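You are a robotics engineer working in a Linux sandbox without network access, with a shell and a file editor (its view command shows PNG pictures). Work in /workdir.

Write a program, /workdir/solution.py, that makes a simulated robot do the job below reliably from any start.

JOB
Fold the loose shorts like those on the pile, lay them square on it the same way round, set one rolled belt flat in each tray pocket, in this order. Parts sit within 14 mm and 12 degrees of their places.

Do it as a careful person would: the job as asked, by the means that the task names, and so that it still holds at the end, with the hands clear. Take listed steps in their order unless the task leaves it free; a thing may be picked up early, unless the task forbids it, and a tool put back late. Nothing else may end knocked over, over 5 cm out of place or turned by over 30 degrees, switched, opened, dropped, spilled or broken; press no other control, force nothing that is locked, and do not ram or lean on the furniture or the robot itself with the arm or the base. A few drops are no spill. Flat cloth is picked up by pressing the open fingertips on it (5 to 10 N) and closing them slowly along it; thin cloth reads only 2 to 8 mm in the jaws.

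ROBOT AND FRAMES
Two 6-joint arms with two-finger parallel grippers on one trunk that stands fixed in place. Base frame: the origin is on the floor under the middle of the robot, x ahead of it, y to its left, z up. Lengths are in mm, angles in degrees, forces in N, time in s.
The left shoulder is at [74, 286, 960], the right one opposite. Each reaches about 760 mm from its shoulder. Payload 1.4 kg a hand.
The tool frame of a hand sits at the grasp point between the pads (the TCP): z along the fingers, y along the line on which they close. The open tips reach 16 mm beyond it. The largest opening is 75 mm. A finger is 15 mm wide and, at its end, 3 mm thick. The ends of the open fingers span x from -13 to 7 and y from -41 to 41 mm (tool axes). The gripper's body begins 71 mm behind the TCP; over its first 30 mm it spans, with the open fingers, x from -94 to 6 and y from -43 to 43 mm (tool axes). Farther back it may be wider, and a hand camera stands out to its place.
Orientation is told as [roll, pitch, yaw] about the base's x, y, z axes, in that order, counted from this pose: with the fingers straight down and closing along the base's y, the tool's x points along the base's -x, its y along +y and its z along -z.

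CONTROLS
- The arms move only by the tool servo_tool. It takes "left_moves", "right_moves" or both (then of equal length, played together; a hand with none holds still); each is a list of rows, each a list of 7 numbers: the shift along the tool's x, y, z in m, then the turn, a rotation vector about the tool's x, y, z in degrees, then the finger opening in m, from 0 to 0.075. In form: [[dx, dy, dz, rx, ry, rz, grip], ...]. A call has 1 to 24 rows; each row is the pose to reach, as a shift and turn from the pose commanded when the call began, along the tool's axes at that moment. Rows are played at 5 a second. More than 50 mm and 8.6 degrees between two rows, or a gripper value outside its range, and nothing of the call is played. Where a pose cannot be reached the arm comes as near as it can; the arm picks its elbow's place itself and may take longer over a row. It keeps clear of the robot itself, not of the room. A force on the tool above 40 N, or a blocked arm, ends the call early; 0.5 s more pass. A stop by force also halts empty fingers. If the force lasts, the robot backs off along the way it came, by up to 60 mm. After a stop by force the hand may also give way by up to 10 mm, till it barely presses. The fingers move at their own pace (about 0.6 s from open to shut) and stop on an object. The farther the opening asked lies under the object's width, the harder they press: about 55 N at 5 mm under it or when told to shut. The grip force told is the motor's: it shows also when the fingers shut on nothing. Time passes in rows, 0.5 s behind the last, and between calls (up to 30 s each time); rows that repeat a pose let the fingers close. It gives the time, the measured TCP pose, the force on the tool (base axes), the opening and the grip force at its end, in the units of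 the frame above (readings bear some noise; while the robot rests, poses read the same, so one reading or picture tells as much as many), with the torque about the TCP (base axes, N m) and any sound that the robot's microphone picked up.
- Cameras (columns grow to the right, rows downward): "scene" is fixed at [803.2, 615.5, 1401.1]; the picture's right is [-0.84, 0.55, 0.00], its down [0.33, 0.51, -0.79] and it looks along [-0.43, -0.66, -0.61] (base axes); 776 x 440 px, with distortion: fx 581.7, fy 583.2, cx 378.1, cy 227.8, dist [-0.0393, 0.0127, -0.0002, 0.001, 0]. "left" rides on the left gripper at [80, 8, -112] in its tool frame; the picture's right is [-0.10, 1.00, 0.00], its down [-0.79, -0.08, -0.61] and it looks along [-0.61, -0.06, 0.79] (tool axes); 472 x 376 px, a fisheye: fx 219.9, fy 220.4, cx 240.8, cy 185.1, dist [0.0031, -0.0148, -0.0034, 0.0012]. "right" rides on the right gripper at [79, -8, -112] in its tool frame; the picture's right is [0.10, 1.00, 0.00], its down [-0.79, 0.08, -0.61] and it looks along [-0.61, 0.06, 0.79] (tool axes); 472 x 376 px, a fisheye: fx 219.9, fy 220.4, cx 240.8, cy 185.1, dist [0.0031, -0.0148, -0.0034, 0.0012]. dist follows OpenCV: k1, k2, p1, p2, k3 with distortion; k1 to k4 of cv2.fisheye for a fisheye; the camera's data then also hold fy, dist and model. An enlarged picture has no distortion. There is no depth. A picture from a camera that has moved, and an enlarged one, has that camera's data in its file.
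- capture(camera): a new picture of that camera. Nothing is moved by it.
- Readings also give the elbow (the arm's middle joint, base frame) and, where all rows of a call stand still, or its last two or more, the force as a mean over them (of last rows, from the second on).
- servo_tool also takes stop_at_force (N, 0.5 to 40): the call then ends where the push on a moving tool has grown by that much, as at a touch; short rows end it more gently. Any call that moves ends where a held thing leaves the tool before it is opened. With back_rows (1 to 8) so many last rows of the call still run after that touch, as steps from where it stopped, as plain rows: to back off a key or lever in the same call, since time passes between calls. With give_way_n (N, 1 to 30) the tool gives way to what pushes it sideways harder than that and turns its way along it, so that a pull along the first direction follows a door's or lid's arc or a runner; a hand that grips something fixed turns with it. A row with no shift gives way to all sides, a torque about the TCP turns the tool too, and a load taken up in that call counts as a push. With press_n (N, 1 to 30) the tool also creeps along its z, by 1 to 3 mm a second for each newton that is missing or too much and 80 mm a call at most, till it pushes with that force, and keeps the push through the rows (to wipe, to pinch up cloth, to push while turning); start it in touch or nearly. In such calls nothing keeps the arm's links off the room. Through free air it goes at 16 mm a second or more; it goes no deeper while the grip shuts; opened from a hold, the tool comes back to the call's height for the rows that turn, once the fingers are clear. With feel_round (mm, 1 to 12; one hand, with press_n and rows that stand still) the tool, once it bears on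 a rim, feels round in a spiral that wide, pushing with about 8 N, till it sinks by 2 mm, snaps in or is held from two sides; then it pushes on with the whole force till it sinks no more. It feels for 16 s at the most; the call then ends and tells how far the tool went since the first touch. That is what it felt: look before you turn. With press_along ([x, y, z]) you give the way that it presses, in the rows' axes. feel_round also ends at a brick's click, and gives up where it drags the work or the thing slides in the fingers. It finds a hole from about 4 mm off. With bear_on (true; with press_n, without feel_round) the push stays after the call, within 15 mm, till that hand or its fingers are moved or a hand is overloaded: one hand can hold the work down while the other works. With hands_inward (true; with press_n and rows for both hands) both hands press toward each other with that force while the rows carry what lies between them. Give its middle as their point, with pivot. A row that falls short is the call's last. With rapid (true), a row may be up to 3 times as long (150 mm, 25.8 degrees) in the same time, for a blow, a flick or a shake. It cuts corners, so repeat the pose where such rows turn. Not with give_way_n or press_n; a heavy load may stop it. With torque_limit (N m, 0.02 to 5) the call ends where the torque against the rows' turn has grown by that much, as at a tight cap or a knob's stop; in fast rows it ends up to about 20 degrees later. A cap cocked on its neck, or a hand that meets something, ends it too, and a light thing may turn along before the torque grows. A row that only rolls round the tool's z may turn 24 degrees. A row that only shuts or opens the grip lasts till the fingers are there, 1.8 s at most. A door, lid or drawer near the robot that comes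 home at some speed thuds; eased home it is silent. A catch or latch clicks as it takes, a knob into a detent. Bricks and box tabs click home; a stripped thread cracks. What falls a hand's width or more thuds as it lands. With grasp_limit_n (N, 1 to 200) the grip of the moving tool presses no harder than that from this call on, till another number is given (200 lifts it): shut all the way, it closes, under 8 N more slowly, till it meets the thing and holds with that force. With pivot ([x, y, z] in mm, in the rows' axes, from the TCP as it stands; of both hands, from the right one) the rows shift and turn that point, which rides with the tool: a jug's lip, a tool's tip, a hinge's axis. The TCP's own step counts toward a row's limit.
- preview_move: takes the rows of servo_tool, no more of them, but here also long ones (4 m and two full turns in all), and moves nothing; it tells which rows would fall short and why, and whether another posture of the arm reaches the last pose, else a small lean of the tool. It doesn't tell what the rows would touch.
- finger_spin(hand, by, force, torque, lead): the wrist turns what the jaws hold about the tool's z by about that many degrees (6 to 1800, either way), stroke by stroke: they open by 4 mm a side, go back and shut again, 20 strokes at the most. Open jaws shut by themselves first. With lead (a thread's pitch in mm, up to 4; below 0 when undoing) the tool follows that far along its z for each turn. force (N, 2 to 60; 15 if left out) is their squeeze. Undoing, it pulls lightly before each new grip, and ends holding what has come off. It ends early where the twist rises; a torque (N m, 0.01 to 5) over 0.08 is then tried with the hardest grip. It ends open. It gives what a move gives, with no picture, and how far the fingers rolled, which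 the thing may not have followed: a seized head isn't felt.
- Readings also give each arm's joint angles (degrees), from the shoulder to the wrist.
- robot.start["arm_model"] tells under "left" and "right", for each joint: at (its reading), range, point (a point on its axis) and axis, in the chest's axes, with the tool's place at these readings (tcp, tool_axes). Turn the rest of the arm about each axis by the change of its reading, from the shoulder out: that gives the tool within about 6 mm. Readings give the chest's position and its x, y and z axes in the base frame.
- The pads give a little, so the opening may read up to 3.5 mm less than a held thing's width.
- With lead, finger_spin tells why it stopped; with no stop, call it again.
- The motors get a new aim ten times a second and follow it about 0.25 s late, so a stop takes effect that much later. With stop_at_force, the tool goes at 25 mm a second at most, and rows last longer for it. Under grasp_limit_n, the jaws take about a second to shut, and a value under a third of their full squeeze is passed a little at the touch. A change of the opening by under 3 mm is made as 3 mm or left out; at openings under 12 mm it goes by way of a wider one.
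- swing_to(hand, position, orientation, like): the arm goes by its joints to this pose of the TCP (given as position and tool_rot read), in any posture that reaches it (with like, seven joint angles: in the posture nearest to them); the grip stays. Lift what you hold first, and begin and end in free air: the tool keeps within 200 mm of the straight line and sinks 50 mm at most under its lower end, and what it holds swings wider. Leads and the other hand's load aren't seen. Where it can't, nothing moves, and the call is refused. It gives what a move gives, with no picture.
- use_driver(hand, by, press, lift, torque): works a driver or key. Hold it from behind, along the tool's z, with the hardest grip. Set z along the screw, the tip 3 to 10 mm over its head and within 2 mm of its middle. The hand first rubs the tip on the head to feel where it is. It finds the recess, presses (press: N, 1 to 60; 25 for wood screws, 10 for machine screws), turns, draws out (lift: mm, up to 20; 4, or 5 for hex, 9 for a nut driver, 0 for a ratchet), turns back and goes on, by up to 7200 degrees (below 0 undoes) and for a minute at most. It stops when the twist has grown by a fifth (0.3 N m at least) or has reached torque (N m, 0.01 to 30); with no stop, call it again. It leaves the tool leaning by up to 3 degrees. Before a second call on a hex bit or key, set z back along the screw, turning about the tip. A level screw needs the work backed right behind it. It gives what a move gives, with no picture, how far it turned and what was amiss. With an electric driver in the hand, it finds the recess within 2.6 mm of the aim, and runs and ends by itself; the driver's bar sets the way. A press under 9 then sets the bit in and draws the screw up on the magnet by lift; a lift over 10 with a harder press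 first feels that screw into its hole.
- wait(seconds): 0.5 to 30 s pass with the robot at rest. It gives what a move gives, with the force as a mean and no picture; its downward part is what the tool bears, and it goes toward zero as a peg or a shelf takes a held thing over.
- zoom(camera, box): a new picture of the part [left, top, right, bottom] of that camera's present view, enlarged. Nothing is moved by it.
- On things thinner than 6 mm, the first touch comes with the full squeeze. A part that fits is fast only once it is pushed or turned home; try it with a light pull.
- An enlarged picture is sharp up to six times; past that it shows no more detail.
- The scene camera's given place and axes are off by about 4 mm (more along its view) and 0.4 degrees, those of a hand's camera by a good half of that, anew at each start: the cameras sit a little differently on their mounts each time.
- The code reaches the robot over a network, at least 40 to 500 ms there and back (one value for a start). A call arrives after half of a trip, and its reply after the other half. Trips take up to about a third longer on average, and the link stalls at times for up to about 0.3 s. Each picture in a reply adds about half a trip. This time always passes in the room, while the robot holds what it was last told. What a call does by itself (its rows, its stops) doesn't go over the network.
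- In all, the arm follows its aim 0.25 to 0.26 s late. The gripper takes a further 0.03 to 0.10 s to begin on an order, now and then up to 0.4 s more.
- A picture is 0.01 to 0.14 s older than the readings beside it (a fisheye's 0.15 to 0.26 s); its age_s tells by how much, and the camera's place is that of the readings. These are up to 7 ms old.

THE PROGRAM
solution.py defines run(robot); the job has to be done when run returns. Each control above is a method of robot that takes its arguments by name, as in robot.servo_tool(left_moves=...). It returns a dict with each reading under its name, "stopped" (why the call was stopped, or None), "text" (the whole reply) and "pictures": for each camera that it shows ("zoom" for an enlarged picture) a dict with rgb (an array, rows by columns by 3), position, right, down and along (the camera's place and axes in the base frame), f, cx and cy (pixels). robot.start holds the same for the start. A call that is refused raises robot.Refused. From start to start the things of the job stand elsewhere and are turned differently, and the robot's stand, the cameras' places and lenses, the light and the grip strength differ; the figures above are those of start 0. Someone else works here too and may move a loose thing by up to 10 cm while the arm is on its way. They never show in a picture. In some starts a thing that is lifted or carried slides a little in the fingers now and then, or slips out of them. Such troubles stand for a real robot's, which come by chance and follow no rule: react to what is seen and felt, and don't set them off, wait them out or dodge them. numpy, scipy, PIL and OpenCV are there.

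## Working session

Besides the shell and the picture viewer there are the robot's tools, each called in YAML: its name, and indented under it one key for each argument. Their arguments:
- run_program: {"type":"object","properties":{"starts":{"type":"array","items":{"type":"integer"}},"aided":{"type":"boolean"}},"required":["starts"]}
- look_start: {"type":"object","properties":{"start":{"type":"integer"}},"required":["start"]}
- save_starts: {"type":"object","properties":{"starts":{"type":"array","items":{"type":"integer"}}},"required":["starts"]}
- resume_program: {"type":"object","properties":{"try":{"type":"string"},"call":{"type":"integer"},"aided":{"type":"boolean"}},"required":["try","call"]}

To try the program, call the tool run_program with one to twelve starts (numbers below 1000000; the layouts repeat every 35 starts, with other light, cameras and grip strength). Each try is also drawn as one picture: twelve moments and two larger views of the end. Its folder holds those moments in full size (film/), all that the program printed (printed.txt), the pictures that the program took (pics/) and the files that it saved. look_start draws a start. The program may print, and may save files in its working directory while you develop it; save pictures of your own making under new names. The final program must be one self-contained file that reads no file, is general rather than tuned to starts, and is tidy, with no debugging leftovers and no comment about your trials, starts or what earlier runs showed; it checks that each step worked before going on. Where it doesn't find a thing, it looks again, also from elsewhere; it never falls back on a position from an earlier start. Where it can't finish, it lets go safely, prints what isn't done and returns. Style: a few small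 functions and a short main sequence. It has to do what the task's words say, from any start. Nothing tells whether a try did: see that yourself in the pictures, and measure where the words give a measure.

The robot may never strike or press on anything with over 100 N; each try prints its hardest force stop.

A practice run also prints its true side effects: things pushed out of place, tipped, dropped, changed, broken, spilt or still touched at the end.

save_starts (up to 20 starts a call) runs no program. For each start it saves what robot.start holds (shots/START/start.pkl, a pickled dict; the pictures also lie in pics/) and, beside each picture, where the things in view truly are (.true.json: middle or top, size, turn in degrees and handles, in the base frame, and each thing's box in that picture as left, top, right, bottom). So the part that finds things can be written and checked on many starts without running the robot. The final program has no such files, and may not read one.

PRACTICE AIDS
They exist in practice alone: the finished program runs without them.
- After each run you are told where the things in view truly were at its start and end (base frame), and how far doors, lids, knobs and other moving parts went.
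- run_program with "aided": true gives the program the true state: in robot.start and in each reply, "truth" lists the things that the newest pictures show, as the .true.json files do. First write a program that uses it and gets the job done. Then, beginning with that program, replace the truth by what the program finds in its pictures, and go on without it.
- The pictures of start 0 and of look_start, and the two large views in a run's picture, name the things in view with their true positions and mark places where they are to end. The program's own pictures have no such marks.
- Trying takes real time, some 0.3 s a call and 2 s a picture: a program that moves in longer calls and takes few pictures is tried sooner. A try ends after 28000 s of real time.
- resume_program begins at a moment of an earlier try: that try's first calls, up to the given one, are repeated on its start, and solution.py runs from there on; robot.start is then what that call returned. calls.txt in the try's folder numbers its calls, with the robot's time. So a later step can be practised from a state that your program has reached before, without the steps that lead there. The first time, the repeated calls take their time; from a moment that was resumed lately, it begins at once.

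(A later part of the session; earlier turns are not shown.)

run_program:
  starts: [158,130,60,110,146,111]
  aided: true

```text
start 158: the program ran to its end; ended at 365 s after 226 calls; force stops 0; side effects: none; picture: runs/104_start158/film.png
truly, at the start (base frame, mm): blue work shorts middle [365.0, 428.0, 773.0], its own corners (two of the hem, then the upper outer ends) [[317.0, 436.0, 741.0], [335.0, 323.0, 741.0], [444.0, 320.0, 747.0], [458.0, 445.0, 742.0]], the middle of its top edge [399.0, 359.0, 741.0], 18% lying open; orange tray middle [554.0, -72.0, 751.0], turned 17.0 degrees; rolled belt middle [393.0, -68.0, 758.0], turned -9.0 degrees; rolled belt middle [310.0, -4.0, 758.0], turned 97.0 degrees; rolled belt middle [228.0, -153.0, 758.0], turned 10.0 degrees; rolled belt middle [465.0, 175.0, 758.0], turned -117.0 degrees; clip body middle [305.0, -264.0, 759.0], turned -97.0 degrees; clip body middle [390.0, -268.0, 759.0], turned -81.0 degrees; clip body middle [220.0, -260.0, 759.0], turned -86.0 degrees; lot tag middle [465.0, -260.0, 759.0], turned -82.0 degrees
truly, at the end (base frame, mm): blue work shorts middle [365.0, 428.0, 773.0], its own corners (two of the hem, then the upper outer ends) [[317.0, 436.0, 741.0], [335.0, 323.0, 741.0], [444.0, 320.0, 747.0], [458.0, 445.0, 742.0]], the middle of its top edge [399.0, 359.0, 741.0], 18% lying open; orange tray middle [554.0, -72.0, 751.0], turned 17.0 degrees; rolled belt middle [572.0, -27.0, 762.0], turned -17.0 degrees; rolled belt middle [594.0, -99.0, 762.0], turned 69.0 degrees; rolled belt middle [526.0, -117.0, 762.0], turned -33.0 degrees; rolled belt middle [504.0, -47.0, 762.0], turned -137.0 degrees; folded work shorts middle [412.0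, 791.0, 764.0], turned -67.0 degrees; folded work shorts middle [402.0, 792.0, 748.0], turned -70.0 degrees; looped wire rope middle [230.0, -565.0, 759.0], turned -90.0 degrees; rope rest middle [230.0, -550.0, 747.0], turned -90.0 degrees; clip body middle [390.0, -268.0, 759.0], turned -81.0 degrees; clip body middle [305.0, -264.0, 759.0], turned -97.0 degrees; lot tag middle [465.0, -260.0, 759.0], turned -82.0 degrees; leaflet middle [639.0, -550.0, 873.0], turned -90.0 degrees; clip body middle [220.0, -260.0, 759.0], turned -86.0 degrees

start 130: the program ran to its end; ended at 383 s after 334 calls; force stops 1, the hardest at 43 N; side effects: none; picture: runs/104_start130/film.png
truly, at the start (base frame, mm): blue work shorts middle [535.0, 323.0, 773.0], its own corners (two of the hem, then the upper outer ends) [[487.0, 321.0, 741.0], [529.0, 214.0, 741.0], [636.0, 234.0, 747.0], [622.0, 359.0, 742.0]], the middle of its top edge [584.0, 263.0, 741.0], 18% lying open; orange tray middle [678.0, -60.0, 751.0], turned 129.0 degrees; rolled belt middle [428.0, 27.0, 758.0], turned -6.0 degrees; rolled belt middle [312.0, -273.0, 758.0], turned 7.0 degrees; rolled belt middle [330.0, -106.0, 758.0], turned -79.0 degrees; rolled belt middle [495.0, -82.0, 758.0], turned 103.0 degrees; clip body middle [320.0, -360.0, 759.0], turned -86.0 degrees; clip body middle [405.0, -364.0, 759.0], turned -97.0 degrees; clip body middle [490.0, -368.0, 759.0], turned -81.0 degrees; lot tag middle [565.0, -360.0, 759.0], turned -82.0 degrees
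truly, at the end (base frame, mm): blue work shorts middle [535.0, 323.0, 773.0], its own corners (two of the hem, then the upper outer ends) [[487.0, 321.0, 741.0], [529.0, 214.0, 741.0], [636.0, 234.0, 747.0], [622.0, 359.0, 742.0]], the middle of its top edge [584.0, 263.0, 741.0], 18% lying open; orange tray middle [673.0, -64.0, 751.0], turned 128.0 degrees; rolled belt middle [725.0, -69.0, 762.0], turned -16.0 degrees; rolled belt middle [622.0, -60.0, 762.0], turned 68.0 degrees; rolled belt middle [677.0, -14.0, 762.0], turned -87.0 degrees; rolled belt middle [663.0, -118.0, 770.0], turned -119.0 degrees; folded work shorts middle [522.0, 664.0, 764.0], turned -96.0 degrees; folded work shorts middle [514.0, 659.0, 748.0], turned -99.0 degrees; clip body middle [320.0, -360.0, 759.0], turned -86.0 degrees; clip body middle [405.0, -364.0, 759.0], turned -97.0 degrees; clip body middle [490.0, -368.0, 759.0], turned -81.0 degrees; looped wire rope middle [330.0, -665.0, 759.0], turned -90.0 degrees; rope rest middle [330.0, -650.0, 747.0], turned -90.0 degrees; lot tag middle [565.0, -360.0, 759.0], turned -82.0 degrees

start 60: the program ran to its end; ended at 315 s after 284 calls; force stops 1, the hardest at 43 N; side effects: none; picture: runs/104_start60/film.png
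truly, at the start (base frame, mm): blue work shorts middle [535.0, 323.0, 773.0], its own corners (two of the hem, then the upper outer ends) [[487.0, 321.0, 741.0], [529.0, 214.0, 741.0], [636.0, 234.0, 747.0], [622.0, 359.0, 742.0]], the middle of its top edge [584.0, 263.0, 741.0], 18% lying open; orange tray middle [678.0, -60.0, 751.0], turned 129.0 degrees; rolled belt middle [428.0, 27.0, 758.0], turned -6.0 degrees; rolled belt middle [312.0, -273.0, 758.0], turned 7.0 degrees; rolled belt middle [330.0, -106.0, 758.0], turned -79.0 degrees; rolled belt middle [495.0, -82.0, 758.0], turned 103.0 degrees; clip body middle [320.0, -360.0, 759.0], turned -86.0 degrees; clip body middle [405.0, -364.0, 759.0], turned -97.0 degrees; clip body middle [490.0, -368.0, 759.0], turned -81.0 degrees; lot tag middle [565.0, -360.0, 759.0], turned -82.0 degrees
truly, at the end (base frame, mm): blue work shorts middle [535.0, 323.0, 773.0], its own corners (two of the hem, then the upper outer ends) [[487.0, 321.0, 741.0], [529.0, 214.0, 741.0], [636.0, 234.0, 747.0], [622.0, 359.0, 742.0]], the middle of its top edge [584.0, 263.0, 741.0], 18% lying open; orange tray middle [675.0, -63.0, 751.0], turned 128.0 degrees; rolled belt middle [722.0, -71.0, 769.0], turned -34.0 degrees; rolled belt middle [622.0, -60.0, 762.0], turned 66.0 degrees; rolled belt middle [678.0, -12.0, 762.0], turned -91.0 degrees; rolled belt middle [667.0, -116.0, 762.0], turned 83.0 degrees; folded work shorts middle [522.0, 664.0, 764.0], turned -96.0 degrees; folded work shorts middle [514.0, 659.0, 748.0], turned -99.0 degrees; clip body middle [320.0, -360.0, 759.0], turned -86.0 degrees; clip body middle [405.0, -364.0, 759.0], turned -97.0 degrees; clip body middle [490.0, -368.0, 759.0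], turned -81.0 degrees; looped wire rope middle [330.0, -665.0, 759.0], turned -90.0 degrees; rope rest middle [330.0, -650.0, 747.0], turned -90.0 degrees; lot tag middle [565.0, -360.0, 759.0], turned -82.0 degrees

start 110: the program ran to its end; ended at 343 s after 259 calls; force stops 0; side effects: none; picture: runs/104_start110/film.png
truly, at the start (base frame, mm): blue work shorts middle [489.0, 44.0, 773.0], its own corners (two of the hem, then the upper outer ends) [[443.0, 60.0, 741.0], [441.0, -54.0, 741.0], [548.0, -76.0, 747.0], [583.0, 44.0, 742.0]], the middle of its top edge [511.0, -30.0, 741.0], 18% lying open; orange tray middle [680.0, -356.0, 751.0], turned -85.0 degrees; rolled belt middle [352.0, -369.0, 758.0], turned -151.0 degrees; rolled belt middle [323.0, -481.0, 758.0], turned -66.0 degrees; rolled belt middle [530.0, -169.0, 758.0], turned -95.0 degrees; rolled belt middle [359.0, -256.0, 758.0], turned -165.0 degrees; clip body middle [320.0, -560.0, 759.0], turned -86.0 degrees; clip body middle [405.0, -564.0, 759.0], turned -97.0 degrees; clip body middle [490.0, -568.0, 759.0], turned -81.0 degrees
truly, at the end (base frame, mm): blue work shorts middle [489.0, 44.0, 773.0], its own corners (two of the hem, then the upper outer ends) [[443.0, 60.0, 741.0], [441.0, -54.0, 741.0], [548.0, -76.0, 747.0], [583.0, 44.0, 742.0]], the middle of its top edge [511.0, -30.0, 741.0], 18% lying open; orange tray middle [680.0, -356.0, 751.0], turned -85.0 degrees; rolled belt middle [641.0, -322.0, 762.0], turned -140.0 degrees; rolled belt middle [709.0, -317.0, 762.0], turned -34.0 degrees; rolled belt middle [718.0, -388.0, 762.0], turned -124.0 degrees; rolled belt middle [645.0, -393.0, 762.0], turned 176.0 degrees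; clip body middle [320.0, -560.0, 759.0], turned -86.0 degrees; clip body middle [405.0, -564.0, 759.0], turned -97.0 degrees; clip body middle [490.0, -568.0, 759.0], turned -81.0 degrees; folded work shorts middle [532.0, 429.0, 764.0], turned -93.0 degrees; folded work shorts middle [523.0, 420.0, 748.0], turned -95.0 degrees; lot tag middle [565.0, -560.0, 759.0], turned -82.0 degrees

start 146: the program ran to its end; ended at 591 s after 382 calls; force stops 0; side effects: none; picture: runs/104_start146/film.png
truly, at the start (base frame, mm): blue work shorts middle [404.0, 463.0, 773.0], its own corners (two of the hem, then the upper outer ends) [[358.0, 479.0, 741.0], [358.0, 364.0, 741.0], [465.0, 344.0, 747.0], [498.0, 465.0, 742.0]], the middle of its top edge [427.0, 389.0, 741.0], 18% lying open; orange tray middle [599.0, 197.0, 751.0], turned -8.0 degrees; rolled belt middle [391.0, 131.0, 758.0], turned 175.0 degrees; rolled belt middle [455.0, -28.0, 758.0], turned 33.0 degrees; rolled belt middle [309.0, -52.0, 758.0], turned 38.0 degrees; rolled belt middle [603.0, 49.0, 758.0], turned -49.0 degrees; looped wire rope middle [330.0, -515.0, 759.0], turned -90.0 degrees; rope rest middle [330.0, -500.0, 747.0], turned -90.0 degrees; clip body middle [320.0, -210.0, 759.0], turned -86.0 degrees; clip body middle [405.0, -214.0, 759.0], turned -97.0 degrees; clip body middle [490.0, -218.0, 759.0], turned -81.0 degrees; lot tag middle [565.0, -210.0, 759.0], turned -82.0 degrees
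truly, at the end (base frame, mm): blue work shorts middle [404.0, 463.0, 773.0], its own corners (two of the hem, then the upper outer ends) [[358.0, 479.0, 741.0], [358.0, 364.0, 741.0], [465.0, 344.0, 747.0], [498.0, 465.0, 742.0]], the middle of its top edge [427.0, 389.0, 741.0], 18% lying open; orange tray middle [611.0, 192.0, 751.0], turned -16.0 degrees; rolled belt middle [653.0, 213.0, 762.0], turned 146.0 degrees; rolled belt middle [565.0, 163.0, 762.0], turned -172.0 degrees; rolled belt middle [582.0, 236.0, 762.0], turned 30.0 degrees; rolled belt middle [635.0, 147.0, 762.0], turned -61.0 degrees; looped wire rope middle [330.0, -515.0, 759.0], turned -90.0 degrees; rope rest middle [330.0, -500.0, 747.0], turned -90.0 degrees; clip body middle [405.0, -214.0, 759.0], turned -97.0 degrees; clip body middle [320.0, -210.0, 759.0], turned -86.0 degrees; clip body middle [490.0, -219.0, 759.0], turned -83.0 degrees; lot tag middle [565.0, -210.0, 759.0], turned -82.0 degrees

start 111: the program ran to its end; ended at 186 s after 171 calls; force stops 0; side effects: none; picture: runs/104_start111/film.png
truly, at the start (base frame, mm): blue work shorts middle [404.0, 463.0, 773.0], its own corners (two of the hem, then the upper outer ends) [[358.0, 479.0, 741.0], [358.0, 364.0, 741.0], [465.0, 344.0, 747.0], [498.0, 465.0, 742.0]], the middle of its top edge [427.0, 389.0, 741.0], 18% lying open; orange tray middle [599.0, 197.0, 751.0], turned -8.0 degrees; rolled belt middle [391.0, 131.0, 758.0], turned 175.0 degrees; rolled belt middle [455.0, -28.0, 758.0], turned 33.0 degrees; rolled belt middle [309.0, -52.0, 758.0], turned 38.0 degrees; rolled belt middle [603.0, 49.0, 758.0], turned -49.0 degrees; looped wire rope middle [330.0,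 -515.0, 759.0], turned -90.0 degrees; rope rest middle [330.0, -500.0, 747.0], turned -90.0 degrees; clip body middle [320.0, -210.0, 759.0], turned -86.0 degrees; clip body middle [405.0, -214.0, 759.0], turned -97.0 degrees; clip body middle [490.0, -218.0, 759.0], turned -81.0 degrees; lot tag middle [565.0, -210.0, 759.0], turned -82.0 degrees
truly, at the end (base frame, mm): blue work shorts middle [404.0, 463.0, 773.0], its own corners (two of the hem, then the upper outer ends) [[358.0, 479.0, 741.0], [358.0, 364.0, 741.0], [465.0, 344.0, 747.0], [498.0, 465.0, 742.0]], the middle of its top edge [427.0, 389.0, 741.0], 18% lying open; orange tray middle [577.0, 23.0, 783.0], turned -8.0 degrees; rolled belt middle [391.0, 131.0, 758.0], turned 175.0 degrees; rolled belt middle [443.0, -31.0, 758.0], turned 22.0 degrees; rolled belt middle [309.0, -52.0, 758.0], turned 38.0 degrees; rolled belt middle [604.0, 50.0, 758.0], turned -49.0 degrees; clip body middle [405.0, -214.0, 759.0], turned -97.0 degrees; clip body middle [320.0, -210.0, 759.0], turned -86.0 degrees; clip body middle [490.0, -218.0, 759.0], turned -81.0 degrees; lot tag middle [565.0, -210.0, 759.0], turned -82.0 degrees
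^^^^
  File "solution.py", line 979, in check_tray
    raise Trouble('the tray was lost from sight')
<run_path>.Trouble: the tray was lost from sight
```

```bash
cd /workdir; for s in 158 130 60 110 146 111; do echo "#### $s"; sed -n '/== upset/,$p' runs/104_start$s/out.txt | grep -v "find_lumps" | cut -c1-130 | sed 's/ pick_up.*->/ pick/; s/sight_belt (  \([0-9]\)) ->/sight \1/' | tr '\n' '|' | sed 's/  */ /g'; echo; done
```

```text
#### 158
== upset t 147.3 real 147|154 sight 2 ([460.7 175.7 776. ] True)| truth [[465.0, 175.0, 758.0]]|166 pick True| w 0.0 0.0|== fill_tray t 175.6 real 167|188 sight 1 ([388.7 -68. 776. ] True)| truth [[393.0, -68.0, 758.0]]|200 pick True| w 0.0 52.5|212 carry_belt ( right 1 [570.7 -26.6 780. ]) -> None|221 sight 0 ([306.1 -3.3 776. ] True)| truth [[310.0, -4.0, 758.0]]|237 pick True| w 0.0 52.0|248 carry_belt ( right 0 [592.8 -99.2 780. ]) -> None|256 sight 2 ([463.3 173.7 776. ] True)| truth [[465.0, 175.0, 758.0]]|261 sight 2 ([460.7 175.5 776. ] True)| truth [[465.0, 175.0, 758.0]]|277 pick True| w 0.0 56.8|289 carry_belt ( right 2 [502.2 -47.4 780. ]) -> None|298 sight 3 ([ 226.7 -152.9 776. ] True)| truth [[228.0, -153.0, 758.0]]|305 carry_belt ( right 3 [382. 32. 776.]) -> None|316 sight 3 ([ 285.8 -200.7 776. ] True)| truth [[288.0, -201.0, 758.0]]|321 sight 3 ([ 286.1 -201.7 776. ] True)| truth [[288.0, -201.0, 758.0]]|336 pick True| w 0.0 52.2|346 carry_belt ( right 3 [ 522.9 -117. 780. ]) -> None|359 raised_belts ( ) -> ()|== end t 363.1 real 330|
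#### 130
== upset t 103.1 real 129|107 sight 0 ([492.1 -82.1 776. ] True)| truth [[495.0, -82.0, 758.0]]|116 pick True| w 0.0 0.0|127 sight 1 ([425.7 28.3 776. ] True)| truth [[428.0, 27.0, 758.0]]| !! 133.8 servo_tool stopped in row 2 (right hand): the force on the tool passed its limit at 43 N (the readings are from after |134 pick False| w 0.0 74.9|== fill_tray t 135.8 real 154|148 pick True| w 0.0 3.3|168 sight 1 ([426.5 28.1 776. ] True)| truth [[428.0, 27.0, 758.0]]|177 pick True| w 0.0 0.0|182 carry_belt ( right 1 [ 665.7 -117.7 780. ]) -> None|189 sight 1 ([458.9 -56.3 776. ] True)| truth [[461.0, -57.0, 758.0]]|191 sight 1 ([458.5 -56.8 776. ] True)| truth [[461.0, -57.0, 758.0]]|202 pick True| w 0.0 55.4|212 carry_belt ( right 1 [ 666.2 -117. 780. ]) -> None|218 sight 2 ([ 328.5 -107.1 776. ] True)| truth [[330.0, -106.0, 758.0]]|229 pick True| w 0.0 52.8|238 carry_belt ( right 2 [624.5 -57.7 780. ]) -> None|247 sight 0 ([ 493. -120.5 776. ] False)| truth [[493.0, -118.0, 767.0]]|254 sight 0 ([ 493.2 -118.3 776. ] False)| truth [[493.0, -118.0, 767.0]]|262 pick True| w 0.0 60.1|271 tip_over ( right 0 [382. -14. 776.]) -> None|281 sight 0 ([351.2 -26.9 776. ] False)| truth [[352.0, -28.0, 767.0]]|287 sight 0 ([352. -26.8 776. ] False)| truth [[352.0, -28.0, 767.0]]|294 pick True| w 0.0 37.0|305 tip_over ( right 0 [452. -16. 776.]) -> None|312 sight 0 ([427.1 -19.2 776. ] True)| truth [[447.0, -5.0, 766.0]]|314 sight 0 ([427.1 -17.6 776. ] True)| truth [[447.0, -5.0, 766.0]]|324 pick True| w 0.0 51.8|332 carry_belt ( right 0 [ 606.8 -159.9 780. ]) -> None|338 sight 3 ([ 310.8 -273.6 776. ] True)| truth [[312.0, -273.0, 758.0]]|349 pick True| w 0.0 52.5|356 carry_belt ( right 3 [570.8 -99.7 780. ]) -> None|365 raised_belts ( ) -> ()|== end t 382.0 real 378|
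#### 60
== upset t 102.2 real 130|106 sight 0 ([492.1 -82.3 776. ] True)| truth [[495.0, -82.0, 758.0]]|114 pick True| w 0.0 0.0|125 sight 1 ([426. 27.1 776. ] True)| truth [[428.0, 27.0, 758.0]]| !! 131.7 servo_tool stopped in row 2 (right hand): the force on the tool passed its limit at 43 N (the readings are from after |132 pick False| w 0.0 74.6|== fill_tray t 133.6 real 159|146 pick True| w 0.0 3.0|169 pick True| w 0.0 3.2|186 sight 1 ([425.9 27.1 776. ] True)| truth [[428.0, 27.0, 758.0]]|195 pick True| w 0.0 52.3| !! 198.8 servo_tool stopped in row 2 (right hand): the arm was blocked; the commanded pose is now the measured one []|204 carry_belt ( right 1 [ 671.1 -111.1 780. ]) -> None|212 sight 2 ([ 328.3 -106.8 776. ] True)| truth [[330.0, -106.0, 758.0]]|223 pick True| w 0.0 52.9|232 carry_belt ( right 2 [631.7 -53. 780. ]) -> None|241 sight 0 ([473.1 -85.1 776. ] True)| truth [[476.0, -85.0, 758.0]]|244 sight 0 ([473.1 -84.5 776. ] True)| truth [[476.0, -85.0, 758.0]]|255 pick True| w 0.0 52.6|262 carry_belt ( right 0 [ 620.1 -156.3 780. ]) -> None|268 sight 3 ([ 311.8 -273.8 776. ] True)| truth [[312.0, -273.0, 758.0]]|280 pick True| w 0.0 52.5|287 carry_belt ( right 3 [574.8 -97.4 780. ]) -> None|296 raised_belts ( ) -> ()|== end t 313.7 real 335|
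#### 110
== upset t 121.2 real 140|126 sight 2 ([ 525.6 -167.4 776. ] True)| truth [[530.0, -169.0, 758.0]]|136 pick True| w 0.0 0.0|== fill_tray t 144.7 real 161|161 pick True| w 0.0 3.5|184 sight 2 ([ 526.1 -168.1 776. ] True)| truth [[530.0, -169.0, 758.0]]|188 sight 2 ([ 526.5 -169.7 776. ] True)| truth [[530.0, -169.0, 758.0]]|192 carry_belt ( right 2 [ 699.2 -386.2 780. ]) -> None|200 sight 2 ([ 463.4 -133.5 776. ] True)| truth [[468.0, -135.0, 758.0]]|203 sight 2 ([ 462.9 -133.2 776. ] True)| truth [[468.0, -135.0, 758.0]]|214 pick True| w 0.0 53.0|225 carry_belt ( right 2 [ 698.5 -388.9 780. ]) -> None|233 sight 3 ([ 321.5 -483.5 776. ] True)| truth [[323.0, -481.0, 758.0]]|247 pick True| w 0.0 56.2|256 carry_belt ( right 3 [ 692.5 -314.2 780. ]) -> None|264 sight 1 ([ 356.3 -256.2 776. ] True)| truth [[359.0, -256.0, 758.0]]|275 pick True| w 0.0 55.8|283 carry_belt ( right 1 [ 626.7 -395.4 780. ]) -> None|290 sight 0 ([ 349.9 -370.9 776. ] True)| truth [[352.0, -369.0, 758.0]]|302 pick True| w 0.0 54.1|311 carry_belt ( right 0 [ 620.7 -321.1 780. ]) -> None|322 raised_belts ( ) -> ()|== end t 340.9 real 335|
#### 146
== upset t 141.6 real 143|147 sight 0 ([451.9 -29.1 776. ] True)| truth [[455.0, -28.0, 758.0]]|161 pick True| w 0.0 0.0|175 sight 1 ([598.4 48.3 776. ] True)| truth [[603.0, 49.0, 758.0]]| !! 187.4 servo_tool stopped in row 1 (right hand): the arm was blocked (hand on something outside); the commanded pose is now t|189 pick True| w 0.0 0.0|== fill_tray t 200.6 real 188|222 pick True| w 0.0 3.0|258 pick True| w 0.0 3.4|280 sight 2 ([388.7 131.6 776. ] True)| truth [[391.0, 131.0, 758.0]]|296 pick True| w 0.0 52.6|306 carry_belt ( right 2 [614.5 48.3 780. ]) -> None|314 sight 1 ([ 573.2 -102.6 776. ] True)| truth [[580.0, -102.0, 758.0]]|318 sight 1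 ([ 574.9 -103.6 776. ] True)| truth [[580.0, -102.0, 758.0]]| !! 334.0 servo_tool stopped in row 3 (right hand): the held thing left the tool; the commanded pose is now the measured one []|334 pick False| w 0.0 0.0|340 carry_belt ( right 1 [604.6 -20.8 780. ]) -> None|348 sight 1 ([574. -97.6 776. ] True)| truth [[579.0, -96.0, 758.0]]|362 pick True| w 0.0 52.0|374 carry_belt ( right 1 [604.1 -20.7 780. ]) -> None|382 sight 3 ([306.3 -51.5 776. ] True)| truth [[309.0, -52.0, 758.0]]| !! 395.3 servo_tool stopped in row 3 (right hand): the held thing left the tool; the commanded pose is now the measured one []|395 pick False| w 0.0 0.0|402 carry_belt ( right 3 [542. 60.1 780. ]) -> None|410 sight 3 ([302. -53.9 776. ] True)| truth [[305.0, -54.0, 758.0]]|424 pick True| w 0.0 54.8|434 carry_belt ( right 3 [541.8 60.5 780. ]) -> None|453 sight 0 ([454.3 -3.3 776. ] False)| truth [[456.0, -1.0, 766.0]]|463 sight 0 ([455.1 -0.5 776. ] False)| truth [[456.0, -1.0, 766.0]]|472 pick True| w 0.0 35.3|482 tip_over ( right 0 [382. 68. 776.]) -> None|495 sight 0 ([379.9 76. 776. ] False)| truth [[379.0, 73.0, 767.0]]|505 pick True| w 0.0 56.5|513 tip_over ( right 0 [382. -26. 776.]) -> None|520 sight 0 ([395.1 -18.4 776. ] True)| truth [[399.0, -18.0, 758.0]]|524 sight 0 ([395.9 -19.1 776. ] True)| truth [[399.0, -18.0, 758.0]]|537 pick True| w 0.0 56.6|547 carry_belt ( right 0 [534. -13.2 780. ]) -> None|559 raised_belts ( ) -> ()|== end t 589.1 real 491|
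#### 111
== upset t 99.5 real 120|104 sight 1 ([450.7 -29.4 776. ] True)| truth [[455.0, -28.0, 758.0]]|112 pick True| w 0.0 0.0|124 sight 0 ([598.6 48.8 776. ] True)| truth [[603.0, 49.0, 758.0]]|134 pick True| w 0.0 0.0|== fill_tray t 141.6 real 152|155 pick True| w 0.0 3.5|Traceback (most recent call last):| File "solution.py", line 1747, in steps| mark(rig,world,f.__name__);f(rig,world)| ~^^^^^^^^^^^| File "solution.py", line 1068, in fill_tray| move_tray(rig, world, (place, world.home[1]))| ~~~~~~~~~^^^^^^^^^^^^^^^^^^^^^^^^^^^^^^^^^^^^| File "solution.py", line 998, in move_tray| check_tray(rig, world)| ~~~~~~~~~~^^^^^^^^^^^^| File "solution.py", line 979, in check_tray| raise Trouble('the tray was lost from sight')|<run_path>.Trouble: the tray was lost from sight||
```

```bash
cd /workdir && cp -r src src_104 && wc -l src/*.py && cat src/c_parts.py
```

```text
  403 src/a_core.py
  226 src/b_things.py
  452 src/c_parts.py
  418 src/d_cloth.py
  157 src/e_pile.py
   41 src/f_main.py
 1697 total
# ---------------------------------------------------------------- the table

CORNERS = np.array([[1, 1, 0], [1, -1, 0], [-1, -1, 0], [-1, 1, 0]])
SEAM = np.array([[30, 215], [-100, 245], [-180, 278], [-330, 325], [-480, 325]])  # from the waist's middle, with room
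GRIPPER = list(product((0, -32, -63, -94), (-58, 58), [-85]))  # the open gripper's body, in the tool frame
REACHES = (655, 690)  # from an arm's base to a belt: with ease, and at most


class World:
    """What is known of the table and the things on it."""
    edge = free = None  # the x of the table's near edge; where on BENCH it is free
    belts = tray = home = None  # the belts' tops; the tray's (middle, heading) now and at first
    blocked = ()  # the poses that a hand could not come down on
    heap = pile = pile_area = pile_outline = None  # the loose shorts and the pile
    waist = spine = half = packet = tow = None  # what each step of the folding leaves for the next


def square(middle, heading, half):
    return at(middle) + half * CORNERS @ turn('z', heading).T


def distances(point):
    return np.hypot(BENCH.x - point[0], BENCH.y - point[1])


def cheapest(costs, allowed, z):
    best = np.unravel_index(np.where(allowed, costs, np.inf).argmin(), costs.shape)
    return np.array([BENCH.x[best], BENCH.y[best], z])


def aim(hand, point, distance):
    """A pose with the fingers pointing at the point, from as nearly above as the arm gets."""
    rotations = [tool(hand.bearing(point), tilt) for tilt in range(10, 70, 5)]
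    poses = [(point - distance * rotation[:, 2], rotation) for rotation in rotations]
    return next((pose for pose in poses if hand.shortfall(*pose) + hand.stretch(*pose) < 3), None) or aim(
        hand, at(hand.base + 0.9 * (point - hand.base), point[2]), distance)


def peek(rig, hand, point, distance=170):
    rig.move({hand: aim(hand, point, distance)}, hold=1)
    return rig.look(hand)


def search(rig, point, distances):
    """Views of a point from the right hand, then of the table from the scene camera and from the hand."""
    for distance in distances:
        yield peek(rig, rig.right, point, distance)
    rig.rest(*rig.hands)
    yield rig.look()
    for y in (-500, -300, -100, 100):
        yield peek(rig, rig.right, at((520, y)), 330)


def vote(views, z, test):
    """Where on a level plane most views, the nearer ones counting more, pass a colour test."""
    passed = total = 1e-30
    for view in views:
        *colours, seen = BENCH.sample(view, z)
        weight = seen * (1 if view.hand else 16) / np.hypot(distances(view.eye), view.eye[2] - z) ** 4
        passed, total = passed + weight * test(*colours), total + weight
    return (passed - 1e-30) / total


def is_wood(light, red, yellow):
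    return (red + yellow > -0.13) & (red < 0.09) & (abs(yellow) < 0.13) & (light > -0.6)


def is_cloth(light, red, yellow):
    """Clearly bluer than grey, or a paler sheen right beside that."""
    blue = -red - yellow
    typical = np.median(np.r_[blue[(blue > 0.52) & (light > -1.6)], 0.65])
    sure = opened((cv2.blur(blue, (3, 3)) > 0.75 * typical) & (yellow < -0.15), 2)
    return (cv2.dilate(sure.astype(np.uint8), disc(4)) > 0) & (blue > 0.45 * typical)


def sight_tray(views, near):
    """The tray's middle and heading; of its four like headings, the one nearest to near."""
    trays = [tray for view in views for tray in find_trays(view)]
    if not trays:
        return None
    middle = gather([place for place, _ in trays], 10)[0]
    turns = [heading for place, heading in trays if apart(place, middle) < 15]
    heading = np.degrees(np.angle(np.exp(4j * np.radians(turns)).sum())) / 4
    return middle, near + wrap(heading - near, 90)


def map_table(world, views):
    """Where the table is free, or will be once the belts, the tray and the heap are moved."""
    wood = vote(views, TABLE + 8, is_wood) > 0.6
    rows = wood[:, (BENCH.y[0] > -200) & (BENCH.y[0] < 500)].mean(1)
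    world.edge = BENCH.x[np.argmax(rows > 0.5), 0]
    cloth = opened(vote(views, TABLE + 8, is_cloth) > 0.3, 10)
    loose = BENCH.fill(square(*world.tray, 90)) | (BENCH.clearance(~cloth) < 40)
    for belt in world.belts:
        loose |= distances(belt) < 45
    taken = ~(wood | loose) & (BENCH.x > world.edge + 20)
    taken &= opened(taken, 4) | (BENCH.clearance(~loose) > 30)
    taken = cv2.morphologyEx(taken.astype(np.uint8), cv2.MORPH_CLOSE, np.ones((1, 101), np.uint8))
    world.free = ~closed(taken, 12) & (BENCH.x > world.edge + 20) & (BENCH.y > BENCH.y.min())


def survey(rig, world):
    """Calibrate the arms and cameras on the belts and the tray, and map the table."""
    rig.move({hand: (None, None, 0) for hand in rig.hands})
    rig.rest(*rig.hands)
    views = [rig.look()]
    things = find_belts(views[0]) + [middle for middle, _ in find_trays(views[0])]
    middle = np.median(things, axis=0) if things else at((500, 0))
    for hand in rig.hands[::-1]:
        views += tour(rig, hand, middle)
    for y in (middle[1] - 250, -650):
        place = np.array([400, y, 1080])
        rig.move({rig.right: (place, tool(rig.right.bearing(place), 0))})
        views.append(rig.look(rig.right))
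    world.belts = fit_views(rig, views, [(70, 8), (24, 3), (14, 1.5)])
    world.tray = world.home = sight_tray(views, 0)
    if len(world.belts) < 4 or not world.tray:
        raise Trouble('the four belts and the tray were not all found')
    map_table(world, views)


def filling_place(hand, world):
    """Where the tray can be filled: at home, or a straight push short of it. Gives the push too."""
    middle, heading = world.home
    pushes = sorted(heading + 90 * np.arange(-2, 3), key=lambda push: abs(wrap(push - hand.bearing(middle))))[:2]
    for reach, short, push in product(REACHES, [0, *range(20, 200, 5)], pushes):
        place = middle - short * way(push)
        if (max(map(hand.radius, square(place, heading, 36))) < reach + 12 * (short == 0)
                and (short == 0 or world.free[BENCH.fill(square(place, heading, 80))].all())):
            return place, push
    raise Trouble('the tray stands out of reach')


def tray_spot(hand, world, area):
    """Where the tray can wait beside the area, or None."""
    if not area[BENCH.fill(square(*world.tray, 78))].any():
        return world.tray
    room = cv2.erode((world.free & ~area).astype(np.uint8), np.ones((81, 81), np.uint8)) > 0
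    room &= (abs(BENCH.y - world.waist[1] + 350) < 150) & (distances(hand.base) < 715)
    if room.any():
        costs = distances(hand.base) - 5 * np.minimum(BENCH.clearance(room), 16)
        return cheapest(costs, room, TABLE), world.tray[1] - wrap(world.tray[1], 90)


def belt_spots(hand, world, barred, reach):
    """Where the belts in the barred part of the table can wait outside it, or None."""
    radii, room = distances(hand.base), BENCH.clearance(world.free)
    beside = BENCH.clearance(~barred)
    usable = (room > 50) & (beside > 30) & (radii > 280) & (radii < reach)
    places, spots = list(world.belts), {}
    for i in sorted(range(4), key=lambda i: hand.radius(places[i])):
        if beside[tuple(BENCH.cells(places[i])[::-1])] < 26:
            allowed = usable & np.all([distances(place) > 82 for place in places[:i] + places[i + 1:]], axis=0)
            if not allowed.any():
                return None
            places[i] = spots[i] = cheapest(radii - 0.4 * BENCH.y - 5 * np.minimum(room, 68), allowed, BELT_TOP)
    return spots


def lay_area(waist, margin=0):
    """The table that the spread shorts take up, with a margin on their right for the hand."""
    right = SEAM * [1, -1] - margin * np.outer([0.4, 0.6, 1, 1, 1], [0, 1])
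    return BENCH.fill(np.r_[SEAM, right[::-1]] + waist[:2])


def plan_table(hand, world):
    """Choose where the shorts are spread out. Gives the waiting places of the tray and the belts."""
    fixed = ~world.free & (BENCH.x > world.edge + 110)
    for y in range(int(np.clip(world.pile[1] - 470, 0, 120)), 201, 10):
        world.waist = at((690 + 0.075 * y, y))
        if (lay_area(world.waist, 30) & fixed & (BENCH.y < y)).sum() < 25:
            break
    trays = [world.home, (filling_place(hand, world)[0], world.home[1])]
    for margin, reach in product((45, 20, 0), REACHES):
        spot = tray_spot(hand, world, lay_area(world.waist, margin))
        if spot:
            barred = np.any([BENCH.fill(square(*tray, 92)) for tray in trays + [spot]], axis=0)
            barred |= lay_area(world.waist, margin + 20) | (BENCH.y > world.waist[1])
            spots = belt_spots(hand, world, barred, reach)
            if spots is not None:
                return spot, spots
    raise Trouble('there is no room to spread out the shorts')


# ---------------------------------------------------------------- handling the belts and the tray

def strain(hand, world, pose):
    """Zero for a pose in reach that keeps the hand off the robot's stand and its camera off the things."""
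    position, rotation = pose
    camera, wrist, *body = position + np.array([CAMERA, (0, 0, -200), *GRIPPER]) @ rotation.T
    overlaps = [205 - wrist[0], min(205 - camera[0], 3 * (905 - camera[2]))]
    overlaps += [min(180 - x, 906 - z) for x, _, z in body]
    crowded = camera[2] < TABLE + 58 and (any(apart(belt, camera) < 60 for belt in world.belts)
                                          or not world.free[distances(camera) < 35].all())
    blocked = sum(apart(position, place) < 25 and np.linalg.norm(twist(rotation.T @ turned)) < 22
                  for place, turned in world.blocked)
    return (max(0, hand.shortfall(*pose) - 2) + hand.stretch(position + 65 * UP, rotation) / 10 + 8 * blocked
            + max(0, *overlaps) + max(0, TABLE + (58 if crowded else 20) - camera[2]))


def lower(rig, hand, pose, opening=None, fully=True):
    """Come down on a pose from straight above; fully, also by what the joints' friction holds back."""
    position, rotation = pose
    if not rig.move({hand: [(position + 65 * UP, rotation, opening), (position + 24 * UP, None)]}, hold=1):
        return False
    rig.settle(hand, within=1.5)
    arrived = rig.move({hand: pose}, rows=3, hold=1)
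    above = hand.pose()[0][2] - position[2]
    if arrived and fully and above > 3:
        hand.trim[2] -= min(above, 10)
        return rig.move({hand: pose}, rows=2, hold=1)
    return arrived


def rise(rig, hand, height=65, opening=None):
    """Open or shut the fingers, then go straight up."""
    if opening is not None:
        rig.move({hand: (None, None, opening)})
    risen = rig.move({hand: (hand.goal[0] + height * UP, None)}, rows=3)
    hand.trim = np.zeros(3)
    return risen


def pick_up(rig, hand, world, pose):
    """Come down on a pose, shut the fingers and lift. A pose that is not reached is shunned from then on."""
    if lower(rig, hand, pose):
        return rise(rig, hand, opening=0)
    world.blocked += (pose,)
    return False


def share_below(rig, hand, pose, opening, area, z, test):
    """Hover over a pose and look: how much of an area the thing that is to be taken still fills."""
    rig.move({hand: (pose[0] + 65 * UP, pose[1], opening)}, hold=1)
    *colours, seen = BENCH.sample(rig.look(hand), z)
    return (test(*colours) & area & seen).sum() / max(1, (area & seen).sum())


def sight_belt(rig, world, index):
    """Look for one belt from above its last known place, then from farther off. Tells also whether it lies flat."""
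    known, others, lumps = world.belts[index], world.belts[:index] + world.belts[index + 1:], []
    for view in search(rig, known, (170, 320)):
        fresh = [lump for lump in find_lumps(view, others) if world.free[tuple(BENCH.cells(lump)[::-1])]]
        for lump, again in product(lumps, fresh):
            if apart(lump, again) < 20:
                return (lump + again) / 2, False
        found = [belt for belt in find_belts(view) if all(apart(belt, other) > 30 for other in others)]
        if found:
            return min(found, key=lambda belt: apart(belt, known)), True
        lumps += fresh
    raise Trouble('a belt was lost from sight')


def belt_grip(hand, world, top, tilt):
    """(strain, pose) of the easiest grip on a flat belt at that tilt."""
    grips = []
    for swing in (0, -45, 45, -90, 90):
        heading = hand.bearing(top) + swing
        pose = tips_at(top + min(5, 0.27 * tilt - 2) * way(heading) - 15 * UP, tool(heading, tilt))
        grips.append((strain(hand, world, pose) + abs(swing) / 45, pose))
        if grips[0][0] == 0 or hand.radius(top) > 400:
            break
    return min(grips, key=lambda grip: grip[0])


def belt_poses(hand, world, start, goal):
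    """Poses for taking a belt and setting it down, as like in tilt as can be."""
    tilts = np.arange(-20, 56, 5)
    picks, places = ([belt_grip(hand, world, top, tilt) for tilt in tilts] for top in (start, goal))
    costs = [[3 * (pick[0] + place[0]) for place in places] for pick in picks]
    costs += abs(tilts[:, None] - tilts) + 0.1 * abs(tilts - 30)
    i, j = np.unravel_index(costs.argmin(), costs.shape)
    return picks[i][1], places[j][1]


def carry_belt(rig, hand, world, index, goal):
    """One try at setting a belt down with its top at the goal."""
    pick, place = belt_poses(hand, world, world.belts[index], goal)
    if share_below(rig, hand, pick, 75, distances(world.belts[index]) < 22, BELT_TOP, is_belt) < 0.4:
        return
    held = pick_up(rig, hand, world, pick) and 46 < hand.width < 62
    if held:
        held = lower(rig, hand, place) and 46 < hand.width < 62
        world.belts[index] = goal if held else at(hand.pose()[0], BELT_TOP)
    rise(rig, hand, opening=63 if held and goal[2] > BELT_TOP else 75)
    if not held:
        rig.rest(hand)


def spare_spot(rig, world):
    """A place for a belt on free table that both hands reach easily."""
    room = np.minimum(BENCH.clearance(world.free & ~BENCH.fill(square(*world.tray, 90))), distances(world.heap) - 130)
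    for other in world.belts:
        room = np.minimum(room, distances(other) - 30)
    reaches = np.maximum(distances(rig.left.base), distances(rig.right.base))
    return cheapest(reaches, (room > 70) & (BENCH.x > 380), BELT_TOP)


def tip_over(rig, hand, world, index, goal):
    """Take a belt that stands on its rim, and set it down so far tilted that it falls flat."""
    heading, tilt = hand.bearing(goal), hand.tilt_for(goal, -8)
    if pick_up(rig, hand, world, belt_grip(hand, world, world.belts[index] + 4 * UP, 50)[1]) and hand.width > 25:
        if hand.width < 46:  # held by its faces, it is only turned, to be taken across its rim the next time
            heading, tilt = heading + 90 * hand.side, 0
        lower(rig, hand, tips_at(goal - 10 * UP, tool(heading, tilt)), fully=False)
        world.belts[index] = goal
    rise(rig, hand, opening=75)


def over_tray(world, index):
    return abs((world.belts[index] - world.tray[0]) @ turn('z', world.tray[1]))[:2].max() < 85


def bring_belt(rig, world, index, goal):
    """Find a belt afresh and, unless it is at the goal, try once to carry it there. Tells whether it was."""
    for _ in range(3):
        belt, flat = sight_belt(rig, world, index)
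        known, world.belts[index] = world.belts[index], belt
        if apart(belt, known) < 12:
            break
    if flat and goal[2] == BELT_TOP and apart(belt, goal) < 12:
        return True
    far = rig.right.radius(belt) > REACHES[1]
    on_wall = goal[2] > BELT_TOP and over_tray(world, index)  # it comes flat only on the table
    by_stand = belt[0] < 240 and rig.right.radius(goal) > 430  # no grip there suits a far goal
    if far or on_wall or by_stand or not flat:
        goal = spare_spot(rig, world)
    if far:
        rig.rest(rig.right)
    (carry_belt if flat else tip_over)(rig, rig.left if far else rig.right, world, index, goal)
    if far:
        rig.rest(rig.left)
    return False


def check_tray(rig, world):
    """Look for the tray till it is seen where it was last known. Gives that view."""
    for _ in range(4):
        looks = ((view, sight_tray([view], world.tray[1])) for view in search(rig, world.tray[0], (300, 380)))
        view, tray = next((look for look in looks if look[1]), (None, None))
        if tray is None:
            break
        known, world.tray = world.tray, tray
        if apart(known[0], tray[0]) < 12:
            return view
    raise Trouble('the tray was lost from sight')


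def tray_poses(hand, world, goal):
    """Poses for holding the tray by a wall or a divider, where it stands and at the goal."""
    options = []
    for quarter in range(0, 360, 90):
        if abs(wrap(world.tray[1] + quarter - hand.bearing(world.tray[0]))) < 70:
            for side, tilt in product((0, 73, -73), range(25, 56, 5)):
                poses = [tips_at(at(middle, TABLE + 9) + turn('z', heading + quarter) @ [-38, side, 0],
                                 tool(heading + quarter, tilt)) for middle, heading in (world.tray, goal)]
                options.append((sum(strain(hand, world, pose) for pose in poses) + abs(side) / 40 + tilt / 50, poses))
    return min(options, key=lambda option: option[0])[1]


def move_tray(rig, world, goal):
    """Carry the empty tray till it is seen at the goal."""
    hand = rig.right
    for _ in range(6):
        check_tray(rig, world)
        if apart(world.tray[0], goal[0]) < 8 and abs(world.tray[1] - goal[1]) < 5:
            return
        pick, place = tray_poses(hand, world, goal)
        if share_below(rig, hand, pick, 34, BENCH.fill(square(*world.tray, 68)), TABLE + 11, is_tray) < 0.75:
            continue
        held = pick_up(rig, hand, world, pick) and hand.width > 0.5
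        if held:
            held = lower(rig, hand, place)
            world.tray = at(goal[0] + hand.pose()[0] - place[0]), goal[1]
        rise(rig, hand, opening=30)
        if not held:
            rig.rest(hand)
    raise Trouble('the tray could not be moved')


def push_tray(rig, world, heading):
    """Slide the filled tray along the heading to its home, with the open fingers on its near wall."""
    hand, ends = rig.right, [world.tray[0] - 95 * way(heading), world.home[0] - 80 * way(heading)]
    options = [[tips_at(at(end, TABLE + 6), tool(heading, tilt)) for end in ends] for tilt in range(25, 56, 5)]
    start, end = min(options, key=lambda poses: sum(strain(hand, world, pose) for pose in poses))
    if lower(rig, hand, start, 75) and rig.move({hand: end}, step=10, hold=1):
        rig.settle(hand)
        rig.move({hand: (end[0] - 15 * way(heading), None)}, rows=2)
        world.tray = world.home
    rise(rig, hand)


def clear_table(rig, world):
    """Set the belts and the tray aside, to make room for the shorts."""
    spot, spots = plan_table(rig.right, world)
    for index, goal in spots.items():
        if not any(bring_belt(rig, world, index, goal) for _ in range(9)):
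            raise Trouble('a belt could not be set aside')
    if spot is not world.tray:
        move_tray(rig, world, spot)
    rig.rest(rig.right)


def check_pockets(rig, world):
    """Look at the tray. Gives its empty pockets and the indices of the belts that are in none."""
    found = find_belts(check_tray(rig, world), BELT_TOP + 4)
    pockets, axes = [at(pocket, BELT_TOP + 4) for pocket in square(*world.tray, 36)], turn('z', world.tray[1])
    seated = [pocket for pocket in pockets if any(abs((belt - pocket) @ axes).max() < 10 for belt in found)]
    gaps = np.reshape([apart(belt, pocket) for belt in world.belts for pocket in seated], (4, -1))
    matches = dict(zip(*linear_sum_assignment(gaps)))
    for index, pocket in matches.items():
        world.belts[index] = seated[pocket]
    return [pocket for pocket in pockets if not any(pocket is other for other in seated)], set(range(4)) - set(matches)


def raised_belts(rig, world):
    """The belts in the tray that stand higher than the others, as views from left and right show."""
    hand, eyes, places = rig.right, [], []
    position, rotation = aim(hand, world.tray[0], 270)
    for side in (-1, 1):
        rig.move({hand: (position + 130 * side * rotation[:, 1] - 20 * way(hand.bearing(position)), rotation)}, hold=1)
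        view = rig.look(hand)
        found = find_belts(view, BELT_TOP + 4)
        eyes.append(view.eye)
        places.append([next((top for top in found if apart(top, belt) < 25), np.nan * UP) for belt in world.belts])
    base = eyes[1] - eyes[0]
    heights = np.subtract(*places) @ base / (base @ base) * (eyes[0][2] - BELT_TOP)
    return np.flatnonzero(heights > np.sort(heights)[1] + 4.5).tolist()


def fill_tray(rig, world):
    """Bring the tray back and set a belt flat in each pocket, the far ones first."""
    hand = rig.right
    place, heading = filling_place(hand, world)
    move_tray(rig, world, (place, world.home[1]))
    for _ in range(20):
        empty, loose = check_pockets(rig, world)
        raised = [] if empty else raised_belts(rig, world)
        if empty:
            index = max(loose, key=lambda i: (over_tray(world, i), hand.radius(world.belts[i])))
            bring_belt(rig, world, index, max(empty, key=hand.radius))
        elif raised:
            carry_belt(rig, hand, world, raised[0], spare_spot(rig, world))
        else:
            break
    else:
        raise Trouble('not every pocket has its belt')
    for _ in range(3):
        if (world.home[0] - world.tray[0]) @ way(heading) > 12:
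            push_tray(rig, world, heading)
            check_tray(rig, world)
    rig.rest(hand)
```

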